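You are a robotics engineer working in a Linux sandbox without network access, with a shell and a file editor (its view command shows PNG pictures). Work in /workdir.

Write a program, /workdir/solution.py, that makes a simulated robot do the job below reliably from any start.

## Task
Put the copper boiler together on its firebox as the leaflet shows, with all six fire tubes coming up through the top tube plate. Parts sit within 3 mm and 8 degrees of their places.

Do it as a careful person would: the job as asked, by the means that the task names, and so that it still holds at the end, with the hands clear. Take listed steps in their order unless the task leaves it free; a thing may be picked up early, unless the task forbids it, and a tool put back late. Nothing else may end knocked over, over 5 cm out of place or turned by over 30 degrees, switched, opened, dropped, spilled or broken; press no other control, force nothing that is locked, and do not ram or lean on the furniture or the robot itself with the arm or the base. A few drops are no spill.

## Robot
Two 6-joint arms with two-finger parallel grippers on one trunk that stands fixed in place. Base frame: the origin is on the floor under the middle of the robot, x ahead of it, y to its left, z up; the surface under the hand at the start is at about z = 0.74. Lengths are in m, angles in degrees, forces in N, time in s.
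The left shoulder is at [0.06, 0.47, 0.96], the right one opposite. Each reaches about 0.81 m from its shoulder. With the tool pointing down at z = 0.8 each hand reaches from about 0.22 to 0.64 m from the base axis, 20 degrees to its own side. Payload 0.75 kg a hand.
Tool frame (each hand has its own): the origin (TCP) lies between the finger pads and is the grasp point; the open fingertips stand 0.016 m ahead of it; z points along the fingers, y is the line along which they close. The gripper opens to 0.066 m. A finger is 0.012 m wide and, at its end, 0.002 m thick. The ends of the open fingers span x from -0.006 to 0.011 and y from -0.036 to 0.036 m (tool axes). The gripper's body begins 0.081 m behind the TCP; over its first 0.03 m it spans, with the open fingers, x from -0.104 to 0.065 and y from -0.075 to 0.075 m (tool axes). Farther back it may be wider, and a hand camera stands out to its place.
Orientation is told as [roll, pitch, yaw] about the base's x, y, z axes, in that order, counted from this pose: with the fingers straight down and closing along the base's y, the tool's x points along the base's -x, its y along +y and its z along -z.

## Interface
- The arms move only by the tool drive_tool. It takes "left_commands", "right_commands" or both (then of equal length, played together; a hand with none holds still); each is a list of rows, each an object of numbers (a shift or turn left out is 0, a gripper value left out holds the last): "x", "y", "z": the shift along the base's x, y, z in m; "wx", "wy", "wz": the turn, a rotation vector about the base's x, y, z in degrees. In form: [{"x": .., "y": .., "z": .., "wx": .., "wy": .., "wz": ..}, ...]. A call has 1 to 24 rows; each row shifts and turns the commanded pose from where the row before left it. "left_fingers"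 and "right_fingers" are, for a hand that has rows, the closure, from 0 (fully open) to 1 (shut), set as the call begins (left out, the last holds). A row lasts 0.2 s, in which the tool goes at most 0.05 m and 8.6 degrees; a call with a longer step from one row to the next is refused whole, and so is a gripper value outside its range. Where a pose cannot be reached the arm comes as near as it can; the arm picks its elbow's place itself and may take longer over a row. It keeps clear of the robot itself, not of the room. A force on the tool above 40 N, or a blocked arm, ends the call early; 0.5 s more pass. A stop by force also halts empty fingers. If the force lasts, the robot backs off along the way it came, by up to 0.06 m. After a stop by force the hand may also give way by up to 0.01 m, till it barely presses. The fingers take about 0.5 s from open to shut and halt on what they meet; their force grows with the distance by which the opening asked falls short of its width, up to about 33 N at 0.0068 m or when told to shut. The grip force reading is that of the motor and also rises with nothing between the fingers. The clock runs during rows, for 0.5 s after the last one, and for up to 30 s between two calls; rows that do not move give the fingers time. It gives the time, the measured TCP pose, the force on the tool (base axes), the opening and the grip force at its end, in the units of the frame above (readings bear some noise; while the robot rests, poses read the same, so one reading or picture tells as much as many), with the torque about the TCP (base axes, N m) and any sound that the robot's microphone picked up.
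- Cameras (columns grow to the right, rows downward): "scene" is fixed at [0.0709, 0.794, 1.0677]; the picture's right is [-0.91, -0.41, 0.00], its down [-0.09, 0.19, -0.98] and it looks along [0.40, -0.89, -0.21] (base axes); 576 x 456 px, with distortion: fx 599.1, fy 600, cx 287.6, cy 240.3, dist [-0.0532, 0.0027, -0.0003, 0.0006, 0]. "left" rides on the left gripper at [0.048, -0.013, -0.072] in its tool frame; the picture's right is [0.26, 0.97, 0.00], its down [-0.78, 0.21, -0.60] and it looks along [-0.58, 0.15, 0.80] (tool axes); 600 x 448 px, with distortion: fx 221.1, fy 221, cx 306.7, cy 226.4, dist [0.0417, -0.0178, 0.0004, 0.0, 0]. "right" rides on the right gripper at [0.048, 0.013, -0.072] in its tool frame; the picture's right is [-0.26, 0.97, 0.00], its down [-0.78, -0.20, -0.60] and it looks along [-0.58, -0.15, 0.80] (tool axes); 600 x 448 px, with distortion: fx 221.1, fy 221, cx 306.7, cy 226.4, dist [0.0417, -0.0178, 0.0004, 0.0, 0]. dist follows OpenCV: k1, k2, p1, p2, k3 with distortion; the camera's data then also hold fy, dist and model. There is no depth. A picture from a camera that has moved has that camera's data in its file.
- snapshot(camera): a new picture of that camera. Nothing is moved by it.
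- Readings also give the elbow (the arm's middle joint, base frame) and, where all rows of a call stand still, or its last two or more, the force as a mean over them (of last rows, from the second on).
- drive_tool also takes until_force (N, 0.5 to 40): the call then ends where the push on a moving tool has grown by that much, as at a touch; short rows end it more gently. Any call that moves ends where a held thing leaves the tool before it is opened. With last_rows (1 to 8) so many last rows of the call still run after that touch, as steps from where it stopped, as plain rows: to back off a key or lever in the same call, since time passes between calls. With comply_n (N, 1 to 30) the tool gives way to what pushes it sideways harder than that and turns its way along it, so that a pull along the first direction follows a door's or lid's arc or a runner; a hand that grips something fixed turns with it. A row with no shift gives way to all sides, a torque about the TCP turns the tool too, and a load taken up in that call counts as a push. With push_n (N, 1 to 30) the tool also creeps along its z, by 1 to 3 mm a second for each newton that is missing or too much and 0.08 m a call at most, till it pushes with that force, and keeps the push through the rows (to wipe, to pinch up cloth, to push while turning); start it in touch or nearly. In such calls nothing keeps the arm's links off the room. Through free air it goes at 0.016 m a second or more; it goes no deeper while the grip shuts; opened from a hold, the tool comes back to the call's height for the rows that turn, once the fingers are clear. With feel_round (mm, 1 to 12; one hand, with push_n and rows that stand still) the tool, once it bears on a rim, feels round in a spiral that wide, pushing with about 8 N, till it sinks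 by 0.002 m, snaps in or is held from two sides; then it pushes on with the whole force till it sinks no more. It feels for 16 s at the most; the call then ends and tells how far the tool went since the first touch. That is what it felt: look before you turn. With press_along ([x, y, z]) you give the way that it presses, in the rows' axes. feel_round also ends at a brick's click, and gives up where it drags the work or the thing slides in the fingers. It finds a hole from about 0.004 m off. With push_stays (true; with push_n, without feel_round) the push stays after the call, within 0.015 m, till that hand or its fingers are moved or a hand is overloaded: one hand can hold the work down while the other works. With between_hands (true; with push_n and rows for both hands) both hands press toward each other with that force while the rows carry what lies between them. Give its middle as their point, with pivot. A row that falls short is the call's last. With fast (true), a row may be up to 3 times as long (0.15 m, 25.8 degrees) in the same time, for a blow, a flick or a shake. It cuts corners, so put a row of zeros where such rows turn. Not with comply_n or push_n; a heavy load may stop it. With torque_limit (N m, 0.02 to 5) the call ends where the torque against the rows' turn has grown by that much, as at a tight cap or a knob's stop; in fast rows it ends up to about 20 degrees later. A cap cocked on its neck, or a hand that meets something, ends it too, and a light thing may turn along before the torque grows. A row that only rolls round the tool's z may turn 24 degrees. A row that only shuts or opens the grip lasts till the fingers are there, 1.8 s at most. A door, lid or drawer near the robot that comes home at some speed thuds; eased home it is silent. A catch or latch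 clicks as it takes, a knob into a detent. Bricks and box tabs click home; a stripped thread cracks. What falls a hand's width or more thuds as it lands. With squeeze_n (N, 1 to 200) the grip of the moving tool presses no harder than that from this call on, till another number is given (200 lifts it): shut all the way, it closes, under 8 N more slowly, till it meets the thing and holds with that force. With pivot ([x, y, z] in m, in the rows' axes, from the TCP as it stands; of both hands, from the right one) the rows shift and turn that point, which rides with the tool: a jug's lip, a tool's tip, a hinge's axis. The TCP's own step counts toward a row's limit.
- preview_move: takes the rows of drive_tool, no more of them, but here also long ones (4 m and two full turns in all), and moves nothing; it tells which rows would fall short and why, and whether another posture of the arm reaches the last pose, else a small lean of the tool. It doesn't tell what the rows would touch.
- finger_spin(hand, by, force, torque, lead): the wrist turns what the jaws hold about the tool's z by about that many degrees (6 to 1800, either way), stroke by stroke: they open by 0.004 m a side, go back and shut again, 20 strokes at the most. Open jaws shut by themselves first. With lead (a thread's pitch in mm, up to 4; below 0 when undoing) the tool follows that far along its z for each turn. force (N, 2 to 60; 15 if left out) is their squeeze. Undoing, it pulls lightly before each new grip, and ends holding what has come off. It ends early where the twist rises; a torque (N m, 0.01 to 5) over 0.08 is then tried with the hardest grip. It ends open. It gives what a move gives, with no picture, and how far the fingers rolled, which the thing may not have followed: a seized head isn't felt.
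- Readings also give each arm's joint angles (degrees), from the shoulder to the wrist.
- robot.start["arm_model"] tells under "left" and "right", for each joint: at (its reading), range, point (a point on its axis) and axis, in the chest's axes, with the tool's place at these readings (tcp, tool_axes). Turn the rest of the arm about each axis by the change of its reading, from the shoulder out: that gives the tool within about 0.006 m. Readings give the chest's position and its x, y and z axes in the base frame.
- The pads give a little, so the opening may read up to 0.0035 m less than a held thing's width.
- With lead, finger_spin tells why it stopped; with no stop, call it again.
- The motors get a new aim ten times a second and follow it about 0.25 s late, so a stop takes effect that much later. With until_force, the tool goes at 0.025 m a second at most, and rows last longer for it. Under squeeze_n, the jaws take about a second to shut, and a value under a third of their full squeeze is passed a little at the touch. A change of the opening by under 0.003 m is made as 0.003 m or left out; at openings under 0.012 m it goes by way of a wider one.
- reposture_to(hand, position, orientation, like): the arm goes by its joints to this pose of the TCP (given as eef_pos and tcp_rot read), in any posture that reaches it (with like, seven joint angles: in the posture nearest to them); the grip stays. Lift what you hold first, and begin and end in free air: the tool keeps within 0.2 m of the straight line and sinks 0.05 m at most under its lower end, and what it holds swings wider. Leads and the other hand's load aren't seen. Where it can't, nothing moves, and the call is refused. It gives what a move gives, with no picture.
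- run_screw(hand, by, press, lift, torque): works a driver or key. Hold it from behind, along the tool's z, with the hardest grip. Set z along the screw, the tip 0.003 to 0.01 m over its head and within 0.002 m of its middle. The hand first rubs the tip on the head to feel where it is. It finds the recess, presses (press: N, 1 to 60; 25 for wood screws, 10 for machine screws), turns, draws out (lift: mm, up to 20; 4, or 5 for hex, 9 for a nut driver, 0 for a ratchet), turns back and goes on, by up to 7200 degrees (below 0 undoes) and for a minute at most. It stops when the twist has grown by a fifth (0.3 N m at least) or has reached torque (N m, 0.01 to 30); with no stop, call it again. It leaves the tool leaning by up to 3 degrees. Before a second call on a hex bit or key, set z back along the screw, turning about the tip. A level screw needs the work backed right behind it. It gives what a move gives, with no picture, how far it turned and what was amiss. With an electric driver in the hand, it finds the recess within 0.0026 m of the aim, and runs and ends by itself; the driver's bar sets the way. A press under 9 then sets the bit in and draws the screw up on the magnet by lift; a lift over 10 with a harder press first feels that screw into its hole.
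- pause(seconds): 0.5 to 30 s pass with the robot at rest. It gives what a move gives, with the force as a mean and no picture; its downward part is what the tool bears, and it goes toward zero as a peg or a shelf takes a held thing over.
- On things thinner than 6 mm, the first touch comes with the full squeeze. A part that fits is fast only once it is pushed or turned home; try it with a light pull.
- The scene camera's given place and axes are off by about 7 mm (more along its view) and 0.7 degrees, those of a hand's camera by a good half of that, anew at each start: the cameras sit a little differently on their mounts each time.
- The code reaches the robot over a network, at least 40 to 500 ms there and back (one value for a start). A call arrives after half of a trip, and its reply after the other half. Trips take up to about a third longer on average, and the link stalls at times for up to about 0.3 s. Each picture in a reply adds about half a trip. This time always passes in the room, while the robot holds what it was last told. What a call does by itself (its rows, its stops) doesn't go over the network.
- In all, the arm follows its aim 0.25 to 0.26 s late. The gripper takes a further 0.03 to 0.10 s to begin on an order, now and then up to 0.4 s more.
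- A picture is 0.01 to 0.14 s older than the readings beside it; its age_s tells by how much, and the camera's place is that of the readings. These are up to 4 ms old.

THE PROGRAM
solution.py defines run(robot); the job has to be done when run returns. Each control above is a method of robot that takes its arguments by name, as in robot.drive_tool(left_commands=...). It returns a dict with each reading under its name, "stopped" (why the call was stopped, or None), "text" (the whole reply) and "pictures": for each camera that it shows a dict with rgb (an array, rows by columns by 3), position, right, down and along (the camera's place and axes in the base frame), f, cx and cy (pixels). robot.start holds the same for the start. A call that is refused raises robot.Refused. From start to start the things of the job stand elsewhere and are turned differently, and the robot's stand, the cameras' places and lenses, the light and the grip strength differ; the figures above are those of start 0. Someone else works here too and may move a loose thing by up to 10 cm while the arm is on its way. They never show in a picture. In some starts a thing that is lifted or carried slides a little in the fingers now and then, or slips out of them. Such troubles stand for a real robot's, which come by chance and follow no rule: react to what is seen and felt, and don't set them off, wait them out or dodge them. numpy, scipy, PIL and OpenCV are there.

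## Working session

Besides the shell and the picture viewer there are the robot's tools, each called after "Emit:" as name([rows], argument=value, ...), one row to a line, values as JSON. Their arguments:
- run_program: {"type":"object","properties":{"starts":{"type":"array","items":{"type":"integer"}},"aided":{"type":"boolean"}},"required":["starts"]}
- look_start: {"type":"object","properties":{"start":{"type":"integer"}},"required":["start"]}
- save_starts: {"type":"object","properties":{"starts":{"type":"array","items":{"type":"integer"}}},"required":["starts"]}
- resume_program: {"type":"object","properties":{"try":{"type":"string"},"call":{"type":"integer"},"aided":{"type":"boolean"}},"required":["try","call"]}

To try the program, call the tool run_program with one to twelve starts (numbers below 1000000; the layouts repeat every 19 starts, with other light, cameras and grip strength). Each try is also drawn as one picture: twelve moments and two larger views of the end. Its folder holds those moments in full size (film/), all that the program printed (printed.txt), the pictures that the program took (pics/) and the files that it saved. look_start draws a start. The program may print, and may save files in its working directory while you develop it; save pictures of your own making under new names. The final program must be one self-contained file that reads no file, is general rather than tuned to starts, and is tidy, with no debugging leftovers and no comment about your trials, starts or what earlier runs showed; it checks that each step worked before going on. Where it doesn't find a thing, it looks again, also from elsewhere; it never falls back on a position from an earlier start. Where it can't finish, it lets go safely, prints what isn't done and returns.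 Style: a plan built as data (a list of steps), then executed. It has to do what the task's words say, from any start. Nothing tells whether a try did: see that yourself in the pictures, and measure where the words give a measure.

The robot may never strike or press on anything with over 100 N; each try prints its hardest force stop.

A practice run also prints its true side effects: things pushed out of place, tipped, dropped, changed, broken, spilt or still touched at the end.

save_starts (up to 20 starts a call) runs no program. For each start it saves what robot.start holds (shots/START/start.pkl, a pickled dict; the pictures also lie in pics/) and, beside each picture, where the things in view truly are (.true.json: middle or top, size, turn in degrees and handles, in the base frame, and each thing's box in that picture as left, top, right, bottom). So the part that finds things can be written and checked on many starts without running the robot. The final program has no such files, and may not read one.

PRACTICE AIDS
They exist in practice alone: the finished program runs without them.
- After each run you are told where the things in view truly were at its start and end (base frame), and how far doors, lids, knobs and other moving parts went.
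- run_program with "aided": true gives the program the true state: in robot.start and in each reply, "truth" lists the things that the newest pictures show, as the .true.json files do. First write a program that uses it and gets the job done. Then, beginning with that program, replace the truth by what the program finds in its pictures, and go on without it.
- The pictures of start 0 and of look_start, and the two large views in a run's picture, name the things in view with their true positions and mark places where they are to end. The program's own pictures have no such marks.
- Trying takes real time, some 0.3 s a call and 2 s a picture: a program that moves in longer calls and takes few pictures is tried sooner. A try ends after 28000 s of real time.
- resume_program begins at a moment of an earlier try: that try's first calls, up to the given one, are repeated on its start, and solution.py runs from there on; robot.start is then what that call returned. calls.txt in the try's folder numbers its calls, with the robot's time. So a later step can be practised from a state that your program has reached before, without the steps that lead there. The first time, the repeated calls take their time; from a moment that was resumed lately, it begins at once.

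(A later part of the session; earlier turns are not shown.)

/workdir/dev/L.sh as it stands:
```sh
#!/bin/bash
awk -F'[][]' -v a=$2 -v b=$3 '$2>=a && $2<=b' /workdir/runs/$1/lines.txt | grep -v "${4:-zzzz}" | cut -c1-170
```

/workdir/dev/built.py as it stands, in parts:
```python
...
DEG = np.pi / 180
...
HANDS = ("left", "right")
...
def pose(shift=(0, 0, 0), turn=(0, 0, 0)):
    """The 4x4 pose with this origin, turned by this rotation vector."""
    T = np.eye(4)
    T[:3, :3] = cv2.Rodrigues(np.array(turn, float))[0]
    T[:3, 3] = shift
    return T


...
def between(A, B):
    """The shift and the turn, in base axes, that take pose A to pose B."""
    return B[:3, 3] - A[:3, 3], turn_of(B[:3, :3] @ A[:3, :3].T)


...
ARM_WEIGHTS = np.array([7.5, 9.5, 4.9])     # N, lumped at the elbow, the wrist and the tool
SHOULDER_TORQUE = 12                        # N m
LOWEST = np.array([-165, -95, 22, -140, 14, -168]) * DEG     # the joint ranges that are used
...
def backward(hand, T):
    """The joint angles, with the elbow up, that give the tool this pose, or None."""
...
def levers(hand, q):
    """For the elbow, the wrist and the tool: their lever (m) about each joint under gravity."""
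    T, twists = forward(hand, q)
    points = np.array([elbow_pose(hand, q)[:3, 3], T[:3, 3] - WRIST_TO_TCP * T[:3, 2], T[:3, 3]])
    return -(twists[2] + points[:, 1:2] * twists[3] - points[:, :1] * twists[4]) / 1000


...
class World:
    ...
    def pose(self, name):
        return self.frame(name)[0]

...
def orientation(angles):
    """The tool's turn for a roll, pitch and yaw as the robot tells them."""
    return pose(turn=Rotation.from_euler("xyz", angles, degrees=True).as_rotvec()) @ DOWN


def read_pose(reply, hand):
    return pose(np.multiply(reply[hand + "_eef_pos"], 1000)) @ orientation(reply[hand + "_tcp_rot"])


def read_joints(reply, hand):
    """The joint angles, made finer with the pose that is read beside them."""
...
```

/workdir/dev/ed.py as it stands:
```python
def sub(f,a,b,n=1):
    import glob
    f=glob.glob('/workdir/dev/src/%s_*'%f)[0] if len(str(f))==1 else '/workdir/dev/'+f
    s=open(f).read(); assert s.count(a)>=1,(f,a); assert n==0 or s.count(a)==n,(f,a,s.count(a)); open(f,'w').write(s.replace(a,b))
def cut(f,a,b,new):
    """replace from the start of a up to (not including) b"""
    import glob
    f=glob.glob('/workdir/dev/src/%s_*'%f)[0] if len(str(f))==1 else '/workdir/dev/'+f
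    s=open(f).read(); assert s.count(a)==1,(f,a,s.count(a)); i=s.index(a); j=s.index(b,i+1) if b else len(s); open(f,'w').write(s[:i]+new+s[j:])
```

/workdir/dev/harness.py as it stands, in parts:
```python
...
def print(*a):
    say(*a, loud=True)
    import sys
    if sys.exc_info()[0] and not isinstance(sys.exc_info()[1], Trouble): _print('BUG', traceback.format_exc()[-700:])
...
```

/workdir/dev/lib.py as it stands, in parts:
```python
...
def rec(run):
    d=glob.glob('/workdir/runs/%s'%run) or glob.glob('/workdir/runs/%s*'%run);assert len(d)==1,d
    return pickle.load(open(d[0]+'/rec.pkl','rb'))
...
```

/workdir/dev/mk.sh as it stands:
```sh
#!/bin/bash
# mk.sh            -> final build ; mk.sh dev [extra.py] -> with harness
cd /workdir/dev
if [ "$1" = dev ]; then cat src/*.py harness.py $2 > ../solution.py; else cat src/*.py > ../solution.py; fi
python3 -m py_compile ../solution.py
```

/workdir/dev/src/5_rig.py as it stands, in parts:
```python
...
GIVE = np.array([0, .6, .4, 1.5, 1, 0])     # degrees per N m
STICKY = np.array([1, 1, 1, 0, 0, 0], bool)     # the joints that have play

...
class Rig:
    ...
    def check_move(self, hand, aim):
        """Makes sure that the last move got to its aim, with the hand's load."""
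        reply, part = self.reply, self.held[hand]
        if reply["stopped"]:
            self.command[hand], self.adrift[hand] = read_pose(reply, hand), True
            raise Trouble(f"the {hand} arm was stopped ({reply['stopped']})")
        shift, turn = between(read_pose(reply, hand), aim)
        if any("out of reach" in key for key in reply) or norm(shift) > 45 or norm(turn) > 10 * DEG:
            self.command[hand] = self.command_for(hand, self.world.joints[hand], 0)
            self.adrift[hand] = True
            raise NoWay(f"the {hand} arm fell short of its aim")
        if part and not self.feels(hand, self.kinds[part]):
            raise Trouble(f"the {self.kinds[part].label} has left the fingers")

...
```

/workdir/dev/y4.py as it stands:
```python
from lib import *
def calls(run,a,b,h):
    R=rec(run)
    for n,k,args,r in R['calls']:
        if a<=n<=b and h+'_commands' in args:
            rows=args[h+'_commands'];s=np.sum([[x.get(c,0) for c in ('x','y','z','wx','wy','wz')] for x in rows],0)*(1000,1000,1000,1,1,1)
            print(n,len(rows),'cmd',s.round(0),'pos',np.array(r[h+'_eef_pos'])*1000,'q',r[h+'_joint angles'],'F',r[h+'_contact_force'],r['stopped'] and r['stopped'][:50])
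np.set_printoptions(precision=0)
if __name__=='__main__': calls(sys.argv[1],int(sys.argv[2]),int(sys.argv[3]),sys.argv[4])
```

Emit:
run_program(starts=[41,43,46,48,50,54], aided=true)

```text
start 41: the program ran to its end; ended at 985 s after 488 calls; force stops 0; side effects: none; picture: runs/022_start41/film.png
truly, at the start (base frame, m): copper fire tube middle [0.371, 0.052, 0.795], turned -90.0 degrees; copper fire tube middle [0.371, -0.218, 0.795], turned -90.0 degrees; copper fire tube middle [0.405, 0.052, 0.795], turned -90.0 degrees; copper fire tube middle [0.405, -0.218, 0.795], turned -90.0 degrees; copper fire tube middle [0.439, 0.052, 0.795], turned -90.0 degrees; copper fire tube middle [0.439, -0.218, 0.795], turned -90.0 degrees; copper boiler shell middle [0.477, 0.255, 0.791], turned 78.0 degrees; top tube plate middle [0.391, -0.325, 0.762], turned 45.0 degrees; black smoke hood middle [0.424, -0.423, 0.765], turned -84.0 degrees; brass topped funnel pipe middle [0.296, 0.268, 0.772], turned 150.0 degrees; boiler firebox middle [0.435, -0.083, 0.784], turned -90.0 degrees; boiler kit board middle [0.385, -0.083, 0.754], turned -90.0 degrees; boiler leaflet middle [0.647, -0.089, 0.873], turned -91.0 degrees
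truly, at the end (base frame, m): copper boiler shell middle [0.436, -0.083, 0.838], turned 132.0 degrees; top tube plate middle [0.436, -0.083, 0.89], turned -30.0 degrees; black smoke hood middle [0.436, -0.083, 0.907], turned -81.0 degrees; brass topped funnel pipe middle [0.436, -0.083, 0.946], turned 176.0 degrees; boiler kit board middle [0.385, -0.083, 0.754], turned -90.0 degrees; boiler firebox middle [0.435, -0.083, 0.784], turned -90.0 degrees
[75] fire tube 1: the firebox is not where it was.
[145] DROP fire tube 2 81.4
[148] fire tube 2: the fire tube has left the fingers.
[331] DROP shell 88.7
[332] !! heard: thud
[334] shell: the shell has left the fingers.
[488] The boiler is put together.
calls 488 strokes 11 cpu 93

start 43: the program ran to its end; ended at 1156 s after 502 calls; force stops 0; side effects: none; picture: runs/022_start43/film.png
truly, at the start (base frame, m): copper fire tube middle [0.321, 0.102, 0.795], turned -90.0 degrees; copper fire tube middle [0.321, -0.168, 0.795], turned -90.0 degrees; copper fire tube middle [0.355, 0.102, 0.795], turned -90.0 degrees; copper fire tube middle [0.355, -0.168, 0.795], turned -90.0 degrees; copper fire tube middle [0.389, 0.102, 0.795], turned -90.0 degrees; copper fire tube middle [0.389, -0.168, 0.795], turned -90.0 degrees; copper boiler shell middle [0.299, 0.302, 0.791], turned -99.0 degrees; top tube plate middle [0.267, -0.288, 0.762], turned 8.0 degrees; black smoke hood middle [0.404, -0.376, 0.765], turned -117.0 degrees; brass topped funnel pipe middle [0.456, 0.279, 0.781], turned -34.0 degrees; boiler firebox middle [0.385, -0.033, 0.784], turned -90.0 degrees; boiler kit board middle [0.335, -0.033, 0.754], turned -90.0 degrees; boiler leaflet middle [0.597, -0.033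, 0.873], turned -90.0 degrees; green valve box middle [0.395, 0.307, 0.548], turned -90.0 degrees
truly, at the end (base frame, m): copper boiler shell middle [0.385, -0.033, 0.838], turned 159.0 degrees; top tube plate middle [0.384, -0.033, 0.89], turned -90.0 degrees; black smoke hood middle [0.384, -0.033, 0.907], turned -112.0 degrees; brass topped funnel pipe middle [0.384, -0.034, 0.946], turned -30.0 degrees; boiler firebox middle [0.385, -0.033, 0.784], turned -90.0 degrees; boiler kit board middle [0.335, -0.033, 0.754], turned -90.0 degrees
[61] fire tube 1: the firebox is not where it was.
[131] DROP fire tube 2 108.7
[134] fire tube 2: the fire tube has left the fingers.
[339] DROP shell 44.0
[342] shell: the shell has left the fingers.
[502] The boiler is put together.
calls 502 strokes 11 cpu 90

start 46: the program ran to its end; ended at 1142 s after 508 calls; force stops 0; side effects: none; picture: runs/022_start46/film.png
truly, at the start (base frame, m): copper fire tube middle [0.421, 0.002, 0.795], turned -90.0 degrees; copper fire tube middle [0.421, -0.268, 0.795], turned -90.0 degrees; copper fire tube middle [0.455, 0.002, 0.795], turned -90.0 degrees; copper fire tube middle [0.455, -0.268, 0.795], turned -90.0 degrees; copper fire tube middle [0.489, 0.002, 0.795], turned -90.0 degrees; copper fire tube middle [0.489, -0.268, 0.795], turned -90.0 degrees; copper boiler shell middle [0.458, 0.142, 0.794], turned 146.0 degrees; top tube plate middle [0.391, -0.401, 0.762], turned -158.0 degrees; black smoke hood middle [0.559, -0.412, 0.769], turned 28.0 degrees; brass topped funnel pipe middle [0.353, 0.129, 0.781], turned -100.0 degrees; boiler firebox middle [0.485, -0.133, 0.784], turned -90.0 degrees; boiler kit board middle [0.435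, -0.133, 0.754], turned -90.0 degrees; boiler leaflet middle [0.697, -0.133, 0.873], turned -90.0 degrees
truly, at the end (base frame, m): copper boiler shell middle [0.485, -0.133, 0.838], turned 42.0 degrees; top tube plate middle [0.485, -0.133, 0.89], turned -90.0 degrees; black smoke hood middle [0.486, -0.132, 0.907], turned 84.0 degrees; brass topped funnel pipe middle [0.486, -0.132, 0.946], turned -122.0 degrees; boiler kit board middle [0.435, -0.133, 0.754], turned -90.0 degrees; boiler firebox middle [0.485, -0.133, 0.784], turned -90.0 degrees
[58] fire tube 1: the firebox is not where it was.
[147] DROP fire tube 2 57.6
[150] fire tube 2: the fire tube has left the fingers.
[355] DROP shell 109.5
[358] shell: the shell has left the fingers.
[508] The boiler is put together.
calls 508 strokes 11 cpu 91

start 48: the program ran to its end; ended at 1576 s after 695 calls; force stops 0; side effects: none; picture: runs/022_start48/film.png
truly, at the start (base frame, m): copper fire tube middle [0.271, 0.152, 0.795], turned -90.0 degrees; copper fire tube middle [0.271, -0.118, 0.795], turned -90.0 degrees; copper fire tube middle [0.305, 0.152, 0.795], turned -90.0 degrees; copper fire tube middle [0.305, -0.118, 0.795], turned -90.0 degrees; copper fire tube middle [0.339, 0.152, 0.795], turned -90.0 degrees; copper fire tube middle [0.339, -0.118, 0.795], turned -90.0 degrees; copper boiler shell middle [0.35, 0.3, 0.794], turned 41.0 degrees; top tube plate middle [0.235, -0.301, 0.762], turned 65.0 degrees; black smoke hood middle [0.392, -0.235, 0.769], turned 132.0 degrees; brass topped funnel pipe middle [0.282, 0.321, 0.781], turned -179.0 degrees; boiler firebox middle [0.335, 0.017, 0.784], turned -90.0 degrees; boiler kit board middle [0.285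, 0.017, 0.754], turned -90.0 degrees; boiler leaflet middle [0.544, 0.039, 0.873], turned -89.0 degrees
truly, at the end (base frame, m): copper boiler shell middle [0.335, 0.017, 0.838], turned 59.0 degrees; top tube plate middle [0.336, 0.016, 0.89], turned 29.0 degrees; black smoke hood middle [0.336, 0.016, 0.907], turned -153.0 degrees; brass topped funnel pipe middle [0.336, 0.016, 0.946], turned -150.0 degrees; boiler firebox middle [0.335, 0.017, 0.784], turned -90.0 degrees; boiler kit board middle [0.285, 0.017, 0.754], turned -90.0 degrees; yellow duster middle [0.278, -0.675, 0.766], its own corners [[0.254, -0.721, 0.741], [0.169, -0.661, 0.744], [0.314, -0.682, 0.81], [0.329, -0.762, 0.747]], 19% lying open; boiler leaflet middle [0.544, 0.039, 0.873], turned -89.0 degrees
[70] fire tube 1: the firebox is not where it was.
[144] DROP fire tube 2 93.3
[147] fire tube 2: the fire tube has left the fingers.
[219] fire tube 3: the fire tube is not where it was.
[290] fire tube 3: the fire tube is not in the fingers.
[340] !! right hand out of reach, approached as far as the arm can: row 7 (row 7: the arm would meet the robot's body; short by 0.003 m and 1.0 degrees)
[340] fire tube 4: the right arm fell short of its aim.
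[440] fire tube 6: the fire tube is not in the fingers.
[464] fire tube 6: the fire tube is not in the fingers.
[523] DROP shell 52.2
[526] shell: the shell has left the fingers.
[695] The boiler is put together.
calls 695 strokes 12 cpu 157

start 50: the program ran to its end; ended at 1086 s after 456 calls; force stops 2, the hardest at 40 N; side effects: none; picture: runs/022_start50/film.png
truly, at the start (base frame, m): copper fire tube middle [0.371, 0.002, 0.795], turned -90.0 degrees; copper fire tube middle [0.371, -0.268, 0.795], turned -90.0 degrees; copper fire tube middle [0.405, 0.002, 0.795], turned -90.0 degrees; copper fire tube middle [0.405, -0.268, 0.795], turned -90.0 degrees; copper fire tube middle [0.439, 0.002, 0.795], turned -90.0 degrees; copper fire tube middle [0.439, -0.268, 0.795], turned -90.0 degrees; copper boiler shell middle [0.476, 0.172, 0.794], turned -29.0 degrees; top tube plate middle [0.366, -0.435, 0.762], turned 177.0 degrees; black smoke hood middle [0.464, -0.438, 0.769], turned 177.0 degrees; brass topped funnel pipe middle [0.292, 0.131, 0.781], turned -95.0 degrees; boiler firebox middle [0.435, -0.133, 0.784], turned -90.0 degrees; boiler kit board middle [0.385, -0.133, 0.754], turned -90.0 degrees; boiler leaflet middle [0.648, -0.114, 0.873], turned -91.0 degrees
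truly, at the end (base frame, m): copper fire tube middle [0.419, -0.124, 0.845], turned -103.0 degrees; copper fire tube middle [0.451, -0.142, 0.845], turned -105.0 degrees; copper fire tube middle [0.435, -0.114, 0.845], turned -122.0 degrees; copper fire tube middle [0.435, -0.151, 0.845], turned -120.0 degrees; copper fire tube middle [0.419, -0.142, 0.845], turned -151.0 degrees; copper fire tube middle [0.451, -0.124, 0.845], turned -45.0 degrees; copper boiler shell middle [0.49, 0.134, 0.794], turned -32.0 degrees; top tube plate middle [0.366, -0.435, 0.762], turned 177.0 degrees; black smoke hood middle [0.464, -0.438, 0.769], turned 177.0 degrees; brass topped funnel pipe middle [0.292, 0.131, 0.781], turned -95.0 degrees; boiler kit board middle [0.385, -0.133, 0.754], turned -90.0 degrees; boiler firebox middle [0.435, -0.133, 0.784], turned -90.0 degrees
[90] fire tube 1: the firebox is not where it was.
[169] DROP fire tube 2 64.7
[172] fire tube 2: the fire tube has left the fingers.
[383] DROP shell 95.5
[384] !! heard: thud
[386] shell: the shell has left the fingers.
[430] shell: the left arm fell short of its aim.
[432] shell: the left arm fell short of its aim.
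[435] !! stopped in row 7 (left hand): the force on the tool passed its limit at 40 N (the readings are from after the stop); the commanded pose is now the measured one
[435] shell: the left arm was stopped (stopped in row 7 (left hand): the force on the tool passed its limit at 40 N (the readings are from after the stop); the commanded pose is now the measured one).
[438] !! left hand out of reach, approached as far as the arm can: row 1 (row 1: the arm is stretched; short by 0.011 m and 1.0 degrees)
[438] shell: the left arm fell short of its aim.
[440] !! stopped in row 14 (left hand): the force on the tool passed its limit at 40 N (the readings are from after the stop); the commanded pose is now the measured one
[440] shell: the left arm was stopped (stopped in row 14 (left hand): the force on the tool passed its limit at 40 N (the readings are from after the stop); the commanded pose is now the measured one).
[443] !! left hand out of reach, approached as far as the arm can: row 2 (row 2: the arm is stretched; short by 0.027 m and 2.0 degrees)
[443] clearing the hands: the left arm fell short of its aim.
[446] clearing the hands: the left arm fell short of its aim.
[456] Not done: shell, top tube plate, smoke hood, funnel
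calls 456 strokes 7 cpu 104

start 54: the program ran to its end; ended at 1472 s after 670 calls; force stops 0; side effects: none; picture: runs/022_start54/film.png
truly, at the start (base frame, m): copper fire tube middle [0.321, 0.152, 0.795], turned -90.0 degrees; copper fire tube middle [0.321, -0.118, 0.795], turned -90.0 degrees; copper fire tube middle [0.355, 0.152, 0.795], turned -90.0 degrees; copper fire tube middle [0.355, -0.118, 0.795], turned -90.0 degrees; copper fire tube middle [0.389, 0.152, 0.795], turned -90.0 degrees; copper fire tube middle [0.389, -0.118, 0.795], turned -90.0 degrees; copper boiler shell middle [0.472, 0.304, 0.794], turned 172.0 degrees; top tube plate middle [0.282, -0.284, 0.762], turned -24.0 degrees; black smoke hood middle [0.387, -0.234, 0.769], turned 175.0 degrees; brass topped funnel pipe middle [0.242, 0.371, 0.752], turned 13.0 degrees; boiler firebox middle [0.385, 0.017, 0.784], turned -90.0 degrees; boiler kit board middle [0.335, 0.017, 0.754], turned -90.0 degrees; boiler leaflet middle [0.597, 0.017, 0.873], turned -90.0 degrees
truly, at the end (base frame, m): copper boiler shell middle [0.385, 0.017, 0.838], turned -156.0 degrees; top tube plate middle [0.385, 0.018, 0.89], turned -91.0 degrees; black smoke hood middle [0.384, 0.018, 0.907], turned -110.0 degrees; brass topped funnel pipe middle [0.385, 0.018, 0.946], turned 117.0 degrees; boiler firebox middle [0.385, 0.017, 0.784], turned -90.0 degrees; boiler kit board middle [0.335, 0.017, 0.754], turned -90.0 degrees; yellow duster middle [0.328, -0.675, 0.766], its own corners [[0.304, -0.721, 0.741], [0.219, -0.661, 0.744], [0.364, -0.682, 0.81], [0.379, -0.762, 0.747]], 19% lying open
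[62] fire tube 1: the firebox is not where it was.
[150] DROP fire tube 2 64.9
[153] fire tube 2: the fire tube has left the fingers.
[272] fire tube 5: the fire tube is not where it was.
[300] fire tube 5: the fire tube is not in the fingers.
[355] fire tube 6: the fire tube is not in the fingers.
[405] !! heard: thud
[405] !! stopped in row 7 (right hand): the held thing left the tool; the commanded pose is now the measured one
[405] fire tube 6: the right arm was stopped (stopped in row 7 (right hand): the held thing left the tool; the commanded pose is now the measured one).
[474] DROP shell 103.4
[475] !! heard: thud
[477] shell: the shell has left the fingers.
[509] !! stopped in row 6 (left hand): the held thing left the tool; the commanded pose is now the measured one
[509] shell: the left arm was stopped (stopped in row 6 (left hand): the held thing left the tool; the commanded pose is now the measured one).
[670] The boiler is put together.
calls 670 strokes 11 cpu 148
```

```bash
cd /workdir/dev; ./L.sh 022_start50 405 436 look | cut -c1-110; python3 y4.py 022_start50 416 435 left; ./L.sh 022_start54 390 406  | cut -c1-130;  ./L.sh 022_start54 490 530 | cut -c1-130
```

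```text
[409] hold 59.4 [  0.9   0.2  70.6]
[416] at [  0.1  -3.0 166.5]
[418] seen [ -0.0  -2.7 166.4]
[419] at [  2.3  -1.2 150.1]
[421] seen [  3.3  -1.7 151.5]
[424] stroke 10 [ -0.2  -0.9 126.7] [6.6, -8.8, -2.1]
[424] at [ -0.2  -0.9 126.7]
[426] seen [ -1.2  -0.6 125.7]
[427] at [-1.0 -1.9 73.7]
[429] seen [-1.7 -2.4 72.7]
[430] shell: the left arm fell short of its aim.
[432] shell: the left arm fell short of its aim.
[434] route left 2
[435] !! stopped in row 7 (left hand): the force on the tool passed its limit at 40 N (the readings are from a
[435] shell: the left arm was stopped (stopped in row 7 (left hand): the force on the tool passed its limit at
419 10 cmd [  1.  -1. -17.   0.   0.  -1.] pos [ 437. -130.  974.] q [52.9, 48.2, 0.0, 44.9, 27.4, 41.7, -34.7] F [-3.6, 6.6, -5.4] None
422 6 cmd [-1.  0. -3.  0.  0. -2.] pos [ 435. -130.  970.] q [52.5, 49.1, 0.0, 43.7, 29.5, 43.4, -37.8] F [-3.8, 3.5, -5.3] None
423 5 cmd [ 0.  0. -1.  0.  0.  0.] pos [ 435. -130.  970.] q [52.6, 49.1, 0.0, 43.7, 29.1, 43.4, -37.3] F [0.3, 0.6, -3.6] None
424 10 cmd [  1.  -1. -17.   1.   1.  -0.] pos [ 435. -131.  949.] q [52.5, 50.8, 0.0, 43.9, 29.5, 43.1, -37.8] F [6.6, -8.8, -2.1] None
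427 15 cmd [  3.  -2. -52.  -1.  -1.  -0.] pos [ 435. -131.  897.] q [52.5, 53.1, 0.0, 49.8, 36.0, 35.8, -46.2] F [5.7, -6.7, -3.6] None
430 5 cmd [ 0.  1.  2. -0. -0.  0.] pos [ 436. -128.  893.] q [52.4, 52.7, 0.0, 51.1, 35.9, 34.9, -46.4] F [3.5, -3.4, -4.5] None
432 12 cmd [-3.  3. 98. -0. -0. -0.] pos [ 438. -132.  967.] q [52.5, 52.4, 0.0, 36.8, 26.4, 48.8, -33.8] F [13.0, -18.4, -4.3] None
433 6 cmd [-1.  1. 24. -0. -0. -0.] pos [ 438. -132. 1004.] q [52.5, 52.3, 0.0, 30.5, 24.5, 53.7, -30.6] F [10.0, -12.2, -1.5] None
435 24 cmd [ 53. 257. -29.   9.  -4.  76.] pos [ 448. -114.  966.] q [52.4, 52.0, 0.0, 35.2, 17.9, 53.5, -21.4] F [-6.6, 7.9, -5.5] stopped in row 7 (left hand): the force on the too
[391] take fire tube #12 right lean 90
[392]   look r firebx:- rackss:0.89/19 fire 2:0.93/58
[394]   look r firebx:- rackss:1.00/12 fire 2:1.00/49
[396]   look r firebx:- rackss:- fire 2:0.98/49
[400] hold 7.4 [-6.2 -2.0  9.8]
[402]   look r firebx:- rackss:1.00/20 fire 2:0.94/33
[405] !! heard: thud
[405] !! stopped in row 7 (right hand): the held thing left the tool; the commanded pose is now the measured one
[405] fire tube 6: the right arm was stopped (stopped in row 7 (right hand): the held thing left the tool; the commanded pose is n
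[492]   look l firebx:- rackss:- funne8:0.93/91
[492] is_there funnel #8 T
[493]   look l firebx:- rackss:-
[493] find shell #14 left T [ 488.7  295.6  790.6] tilt 3
[496]   JOLT shell #14 left [0.72, 0.89]
[496]   look l firebx:1.00/45 rackss:1.00/17 shell4:0.89/54
[496] is_there shell #14 T
[496] STEP shell
[498] take shell #14 left lean 20
[499]   look l firebx:1.00/39 rackss:1.00/30 shell4:0.68/75
[501]   JOLT shell #14 left [0.52, 0.72]
[501]   look l firebx:1.00/14 rackss:1.00/25 shell4:0.72/93
[503]   look l firebx:- rackss:1.00/21 shell4:0.62/80
[506] hold 59.6 [-0.1 -0.3 70.6]
[508]   look l firebx:1.00/24 rackss:0.96/28 shell4:0.92/91
[509] !! stopped in row 6 (left hand): the held thing left the tool; the commanded pose is now the measured one
[509] shell: the left arm was stopped (stopped in row 6 (left hand): the held thing left the tool; the commanded pose is now the m
[513] route left 1
[514] route right 1
[517]   look l firebx:0.96/113 rackss:0.90/29 funne8:- top t9:- smoke0:- | r firebx:- rackss:1.00/15 funne8:- top t9:1.00/158 smok
[520]   look l firebx:0.95/149 rackss:0.98/46
[520] is_there firebox T
[523]   look l firebx:- rackss:- funne8:0.92/91
[523] is_there funnel #8 T
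[524]   look l firebx:- rackss:-
[524] find shell #15 left T [ 492.6  294.6  790.5] tilt 2
[527]   look l firebx:1.00/38 rackss:1.00/15 shell5:0.86/71
[527] is_there shell #15 T
[527] STEP shell
[529] take shell #15 left lean 30
[530]   JOLT shell #15 left [0.57, 0.67]
[530]   look l firebx:0.90/88 rackss:0.88/32 shell5:0.67/86
```

```bash
cd /workdir/dev; cat > y7.py <<'E'
from lib import *
def trace(run,a,b,h):
    R=rec(run);cmd=None
    for n,k,args,r in R['calls']:
        if k=='reposture_to' and args['hand']==h: cmd=pose(np.array(args['position'])*1000)@orientation(args['orientation'])
        if h+'_commands' in args:
            for x in args[h+'_commands']:
                p=cmd[:3,3]+1000*np.array([x['x'],x['y'],x['z']]);cmd=pose(turn=np.array([x['wx'],x['wy'],x['wz']])*DEG)@cmd;cmd[:3,3]=p
            if r['stopped']: cmd=read_pose(r,h)
            if a<=n<=b:
                qc=backward(h,cmd);q=read_joints(r,h);lv=levers(h,q)[:,1]
                print(n,'cmd-read',cmd[:3,3]-read_pose(r,h)[:3,3],'dq',(qc-q)/DEG if qc is not None else None,'q',q[1:3]/DEG,'load %.2f'%(lv@(ARM_WEIGHTS+2*Z)),[k for k in r if 'reach' in k])
np.set_printoptions(precision=1)
if __name__=='__main__': trace(sys.argv[1],int(sys.argv[2]),int(sys.argv[3]),sys.argv[4])
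E
python3 y7.py 022_start50 409 433 left; grep -h "take shell" ../runs/022_start50/lines.txt; for r in 019_start27 018_start8 017_start8 018_start12 019_start7 022_start46; do echo $r $(grep -h "take shell" ../runs/$r/lines.txt | tail -1); n=$(grep "STEP top" ../runs/$r/lines.txt | head -1 | tr -d '[' | cut -d] -f1); python3 y7.py $r $((n-22)) $((n-3)) left; done
```

```text
[373] take shell #7 left lean 50
[401] take shell #12 left lean 50
019_start27 [231] take shell #7 left lean 60
250 cmd-read [-0.1 -0.4 34.4] dq [ 0.0 -2.6  0.0  0.7 -0.6 -0.2] q [ 53.8  39.5] load 12.61 []
253 cmd-read [ 1.0 -1.0 40.1] dq [ 0.0 -2.5 -1.0  0.0 -0.2  0.5] q [ 53.8  40.8] load 12.59 []
254 cmd-read [ 0.9 -1.1 32.5] dq [-0.0 -2.0 -0.8  0.0  0.0  0.4] q [ 54.4  41.1] load 12.62 []
257 cmd-read [ 2.7 -3.0 33.8] dq [ 0.0 -2.3 -0.5  0.4 -0.3 -0.0] q [ 57.1  46.5] load 12.64 []
260 cmd-read [ 1.4 -4.0 38.2] dq [ 0.1 -2.5 -0.6  0.6  0.0 -0.0] q [ 57.5  46.7] load 12.64 []
261 cmd-read [ 2.2 -3.9 34.8] dq [ 0.1 -2.4 -0.4  0.5 -0.3  0.1] q [ 58.6  46.6] load 12.66 []
264 cmd-read [ 3.2 -4.4 36.8] dq [ 0.0 -2.6 -0.3  1.1 -0.3 -0.6] q [ 60.4  46.4] load 12.70 []
265 cmd-read [ 3.8 -3.4 35.4] dq [-0.0 -2.5 -0.4  0.2 -0.2  0.3] q [ 60.3  46.5] load 12.70 []
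018_start8 [223] take shell #7 left lean 60
238 cmd-read [ 1.8 -1.6 30.0] dq [-0.0 -1.0 -2.2 -0.3  0.3  0.6] q [ 52.2  39.0] load 12.53 []
243 cmd-read [ 2.6 -1.8 33.0] dq [-0.1 -1.5 -1.6  0.6 -0.1 -0.1] q [ 53.5  40.1] load 12.58 []
246 cmd-read [ 1.4 -1.5 34.3] dq [-0.0 -1.9 -1.2  0.4 -0.2  0.2] q [ 53.8  39.9] load 12.60 []
247 cmd-read [ 2.5 -1.9 36.3] dq [-0.0 -2.0 -1.4 -0.1 -0.1  0.7] q [ 55.2  40.1] load 12.64 []
250 cmd-read [ 4.2 -3.4 36.9] dq [-0.1 -2.1 -1.4 -0.5  0.1  0.9] q [ 57.5  46.7] load 12.64 []
253 cmd-read [ 3.9 -4.5 33.7] dq [ 0.0 -1.9 -1.1  0.5 -0.3 -0.1] q [ 58.5  46.5] load 12.65 []
256 cmd-read [ 4.9 -4.0 34.4] dq [-0.0 -2.1 -1.0 -0.2 -0.1  0.5] q [ 60.4  45.7] load 12.70 []
257 cmd-read [ 4.6 -4.2 34.5] dq [-0.0 -2.0 -1.1 -0.2  0.1  0.6] q [ 60.4  45.9] load 12.70 []
017_start8 [271] take shell #7 left lean 60
282 cmd-read [ 0.8 -3.1 22.7] dq [ 0.2 -0.5 -2.1 -0.5  0.0  1.3] q [ 51.0  39.0] load 12.42 []
283 cmd-read [-1.6  0.0 35.0] dq [ 0.1 -2.3 -0.5  0.3 -0.3  0.3] q [ 53.2  34.7] load 12.58 []
284 cmd-read [-1.7  0.1 38.3] dq [ 0.1 -2.8 -0.0  0.6 -0.4 -0.3] q [ 53.8  36.7] load 12.61 []
287 cmd-read [ 0.1 -1.4 37.3] dq [ 0.1 -2.3 -0.9  0.4 -0.2  0.1] q [ 53.7  39.9] load 12.59 []
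290 cmd-read [ 0.1 -1.1 36.9] dq [ 0.0 -2.4 -0.6  0.4 -0.4  0.2] q [ 54.0  39.3] load 12.60 []
291 cmd-read [ 0.3 -2.4 37.9] dq [ 0.1 -2.3 -0.9  0.4 -0.2  0.2] q [ 55.3  39.7] load 12.64 []
294 cmd-read [ 2.9 -4.2 38.6] dq [ 0.1 -2.3 -1.2 -0.1 -0.0  0.4] q [ 57.5  46.4] load 12.64 []
297 cmd-read [ 2.0 -4.0 38.4] dq [ 0.1 -2.8 -0.2  0.5 -0.3  0.1] q [ 59.0  45.9] load 12.68 []
300 cmd-read [ 3.6 -4.3 38.5] dq [-0.0 -2.6 -0.7  0.0  0.1  0.6] q [ 60.6  46.2] load 12.70 []
301 cmd-read [ 3.1 -4.8 38.7] dq [ 0.0 -2.6 -0.6  0.7 -0.0 -0.4] q [ 60.6  46.1] load 12.70 []
018_start12 [242] take shell #7 left lean 50
255 cmd-read [  0.5   0.1  33.6] dq [ 0.0 -2.2 -0.7 -0.1 -0.3  0.2] q [ 47.0  43.7] load 12.14 []
260 cmd-read [-0.3 -0.4 35.2] dq [ 0.1 -2.6 -0.3  0.1 -0.4  0.3] q [ 47.7  44.7] load 12.17 []
263 cmd-read [-1.0 -1.5 37.2] dq [ 0.1 -2.7 -0.3  0.6 -0.6 -0.5] q [ 47.7  45.1] load 12.16 []
264 cmd-read [ 1.1 -1.2 31.2] dq [ 0.0 -2.1 -0.6 -0.1 -0.4  0.3] q [ 48.5  45.3] load 12.19 []
267 cmd-read [ 2.3 -3.5 35.6] dq [ 0.1 -2.5 -0.4 -0.2 -0.6  0.4] q [ 50.8  52.4] load 12.22 []
270 cmd-read [ 2.2 -4.3 32.4] dq [ 0.1 -2.2 -0.8 -0.3 -0.1  0.9] q [ 51.8  52.7] load 12.25 []
273 cmd-read [ 3.3 -5.5 35.9] dq [ 0.2 -2.4 -0.9 -0.7 -0.3  1.1] q [ 52.8  54.9] load 12.24 []
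274 cmd-read [ 2.8 -5.8 35.8] dq [ 0.2 -2.3 -0.9 -0.3 -0.2  0.5] q [ 52.8  54.9] load 12.24 []
019_start7 [233] take shell #7 left lean 40
250 cmd-read [-1.2 -2.5 37.7] dq [ 0.2 -2.9 -0.0  0.0 -1.0  0.4] q [ 49.6  37.6] load 12.17 []
253 cmd-read [-0.9 -2.8 30.1] dq [ 0.3 -2.5  0.4 -0.1 -1.3  0.5] q [ 50.5  37.2] load 12.22 []
256 cmd-read [ 0.8 -4.7 29.1] dq [ 0.3 -2.3  0.2 -0.2 -1.3  0.4] q [ 50.4  47.6] load 12.19 []
259 cmd-read [ 1.2 -4.0 31.2] dq [ 0.2 -2.3 -0.1 -0.2 -0.8  0.3] q [ 50.5  48.4] load 12.19 []
260 cmd-read [ 1.6 -4.2 30.9] dq [ 0.2 -2.3 -0.2 -0.1 -0.8  0.4] q [ 50.6  48.4] load 12.19 []
261 cmd-read [ 1.2 -5.5 31.8] dq [ 0.2 -2.4 -0.0  0.1 -1.0  0.2] q [ 52.1  48.4] load 12.23 []
264 cmd-read [ 2.0 -5.7 28.6] dq [ 0.3 -2.4  0.5 -0.1 -1.8  0.4] q [ 54.1  46.4] load 12.32 []
265 cmd-read [ 1.6 -5.0 29.3] dq [ 0.3 -2.4  0.4 -0.2 -1.2  0.5] q [ 54.4  46.8] load 12.34 []
266 cmd-read [ 1.7 -4.9 29.1] dq [ 0.3 -2.4  0.4 -0.3 -1.2  0.5] q [ 54.4  46.8] load 12.34 []
022_start46 [374] take shell #12 left lean 60Traceback (most recent call last):
  File "/workdir/dev/y7.py", line 14, in <module>
    if __name__=='__main__': trace(sys.argv[1],int(sys.argv[2]),int(sys.argv[3]),sys.argv[4])
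                             ~~~~~^^^^^^^^^^^^^^^^^^^^^^^^^^^^^^^^^^^^^^^^^^^^^^^^^^^^^^^^^^^
  File "/workdir/dev/y7.py", line 8, in trace
    p=cmd[:3,3]+1000*np.array([x['x'],x['y'],x['z']]);cmd=pose(turn=np.array([x['wx'],x['wy'],x['wz']])*DEG)@cmd;cmd[:3,3]=p
                               ~^^^^^
KeyError: 'x'
Traceback (most recent call last):
  File "/workdir/dev/y7.py", line 14, in <module>
    if __name__=='__main__': trace(sys.argv[1],int(sys.argv[2]),int(sys.argv[3]),sys.argv[4])
                             ~~~~~^^^^^^^^^^^^^^^^^^^^^^^^^^^^^^^^^^^^^^^^^^^^^^^^^^^^^^^^^^^
  File "/workdir/dev/y7.py", line 8, in trace
    p=cmd[:3,3]+1000*np.array([x['x'],x['y'],x['z']]);cmd=pose(turn=np.array([x['wx'],x['wy'],x['wz']])*DEG)@cmd;cmd[:3,3]=p
                               ~^^^^^
KeyError: 'x'
```

```bash
cd /workdir/dev; cat > y8.py <<'E'
from lib import *
out=[]
for d in sorted(glob.glob('/workdir/runs/01[89]_start*')+glob.glob('/workdir/runs/020_start*')):
    R=rec(os.path.basename(d));cmd={}
    for n,k,args,r in R['calls']:
        if k=='reposture_to': cmd[args['hand']]=pose(np.array(args['position'])*1000)@orientation(args['orientation'])
        for h in HANDS:
          if h+'_commands' in args:
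            c=cmd[h]
            for x in args[h+'_commands']:
                if x: p=c[:3,3]+1000*np.array([x['x'],x['y'],x['z']]);c=pose(turn=np.array([x['wx'],x['wy'],x['wz']])*DEG)@c;c[:3,3]=p
            cmd[h]=read_pose(r,h) if r['stopped'] else c
            s,t=between(read_pose(r,h),cmd[h]);o=r[h+'_opening']*1000
            out.append((norm(s),norm(t)/DEG,'shell' if 57<o<61.5 and r[h+'_grip_force']>5 else 'part' if r[h+'_grip_force']>8 else 'free',os.path.basename(d),n))
for k in ('shell','part','free'):
    o=[x for x in out if x[2]==k];print(k,len(o),[('%.0f'%x[0],x[3],x[4]) for x in sorted(o,key=lambda x:-x[0])[:4]],[('%.1f'%x[1],x[3],x[4]) for x in sorted(o,key=lambda x:-x[1])[:3]])
E
python3 y8.py
```

```text
shell 360 [('40', '019_start27', 253), ('40', '018_start7', 246), ('39', '019_start27', 245), ('39', '018_start7', 237)] [('3.9', '019_start7', 250), ('3.6', '018_start7', 237), ('3.6', '019_start11', 269)]
part 2358 [('41', '018_start7', 201), ('37', '018_start11', 433), ('34', '020_start38', 502), ('33', '018_start7', 353)] [('3.7', '018_start7', 201), ('3.4', '018_start11', 433), ('3.1', '018_start12', 361)]
free 5121 [('38', '018_start7', 251), ('36', '018_start12', 274), ('36', '018_start22', 259), ('36', '019_start27', 265)] [('3.3', '018_start7', 251), ('3.3', '018_start12', 274), ('3.2', '018_start22', 259)]
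```

```bash
cd /workdir/dev; python3 - <<'E'
from ed import *
sub(5,'''        shift, turn = between(read_pose(reply, hand), aim)
        if any("out of reach" in key for key in reply) or norm(shift) > 45 or norm(turn) > 10 * DEG:
''','''        shift, turn = between(read_pose(reply, hand), aim)
        astray = norm(shift) > MOST_SAG or norm(turn) > 10 * DEG
        if astray or any("out of reach" in key for key in reply):
''')
sub(5,'''STICKY = ''','''MOST_SAG = 75   # how far a laden, stretched arm may hang under its command
STICKY = ''')
sub(3,'''SHOULDER_TORQUE = 12                        # N m''','''SHOULDER_TORQUE = 11.8                      # N m''')
E
./mk.sh dev; sed -n '/^PAD/,/^STICKY/p' src/5_rig.py
```

```text
PAD = np.array([3.5, 0, 6])     # the middle of the pads in the tool frame
GIVE = np.array([0, .6, .4, 1.5, 1, 0])     # degrees per N m
MOST_SAG = 75   # how far a laden, stretched arm may hang under its command
STICKY = np.array([1, 1, 1, 0, 0, 0], bool)     # the joints that have play
```

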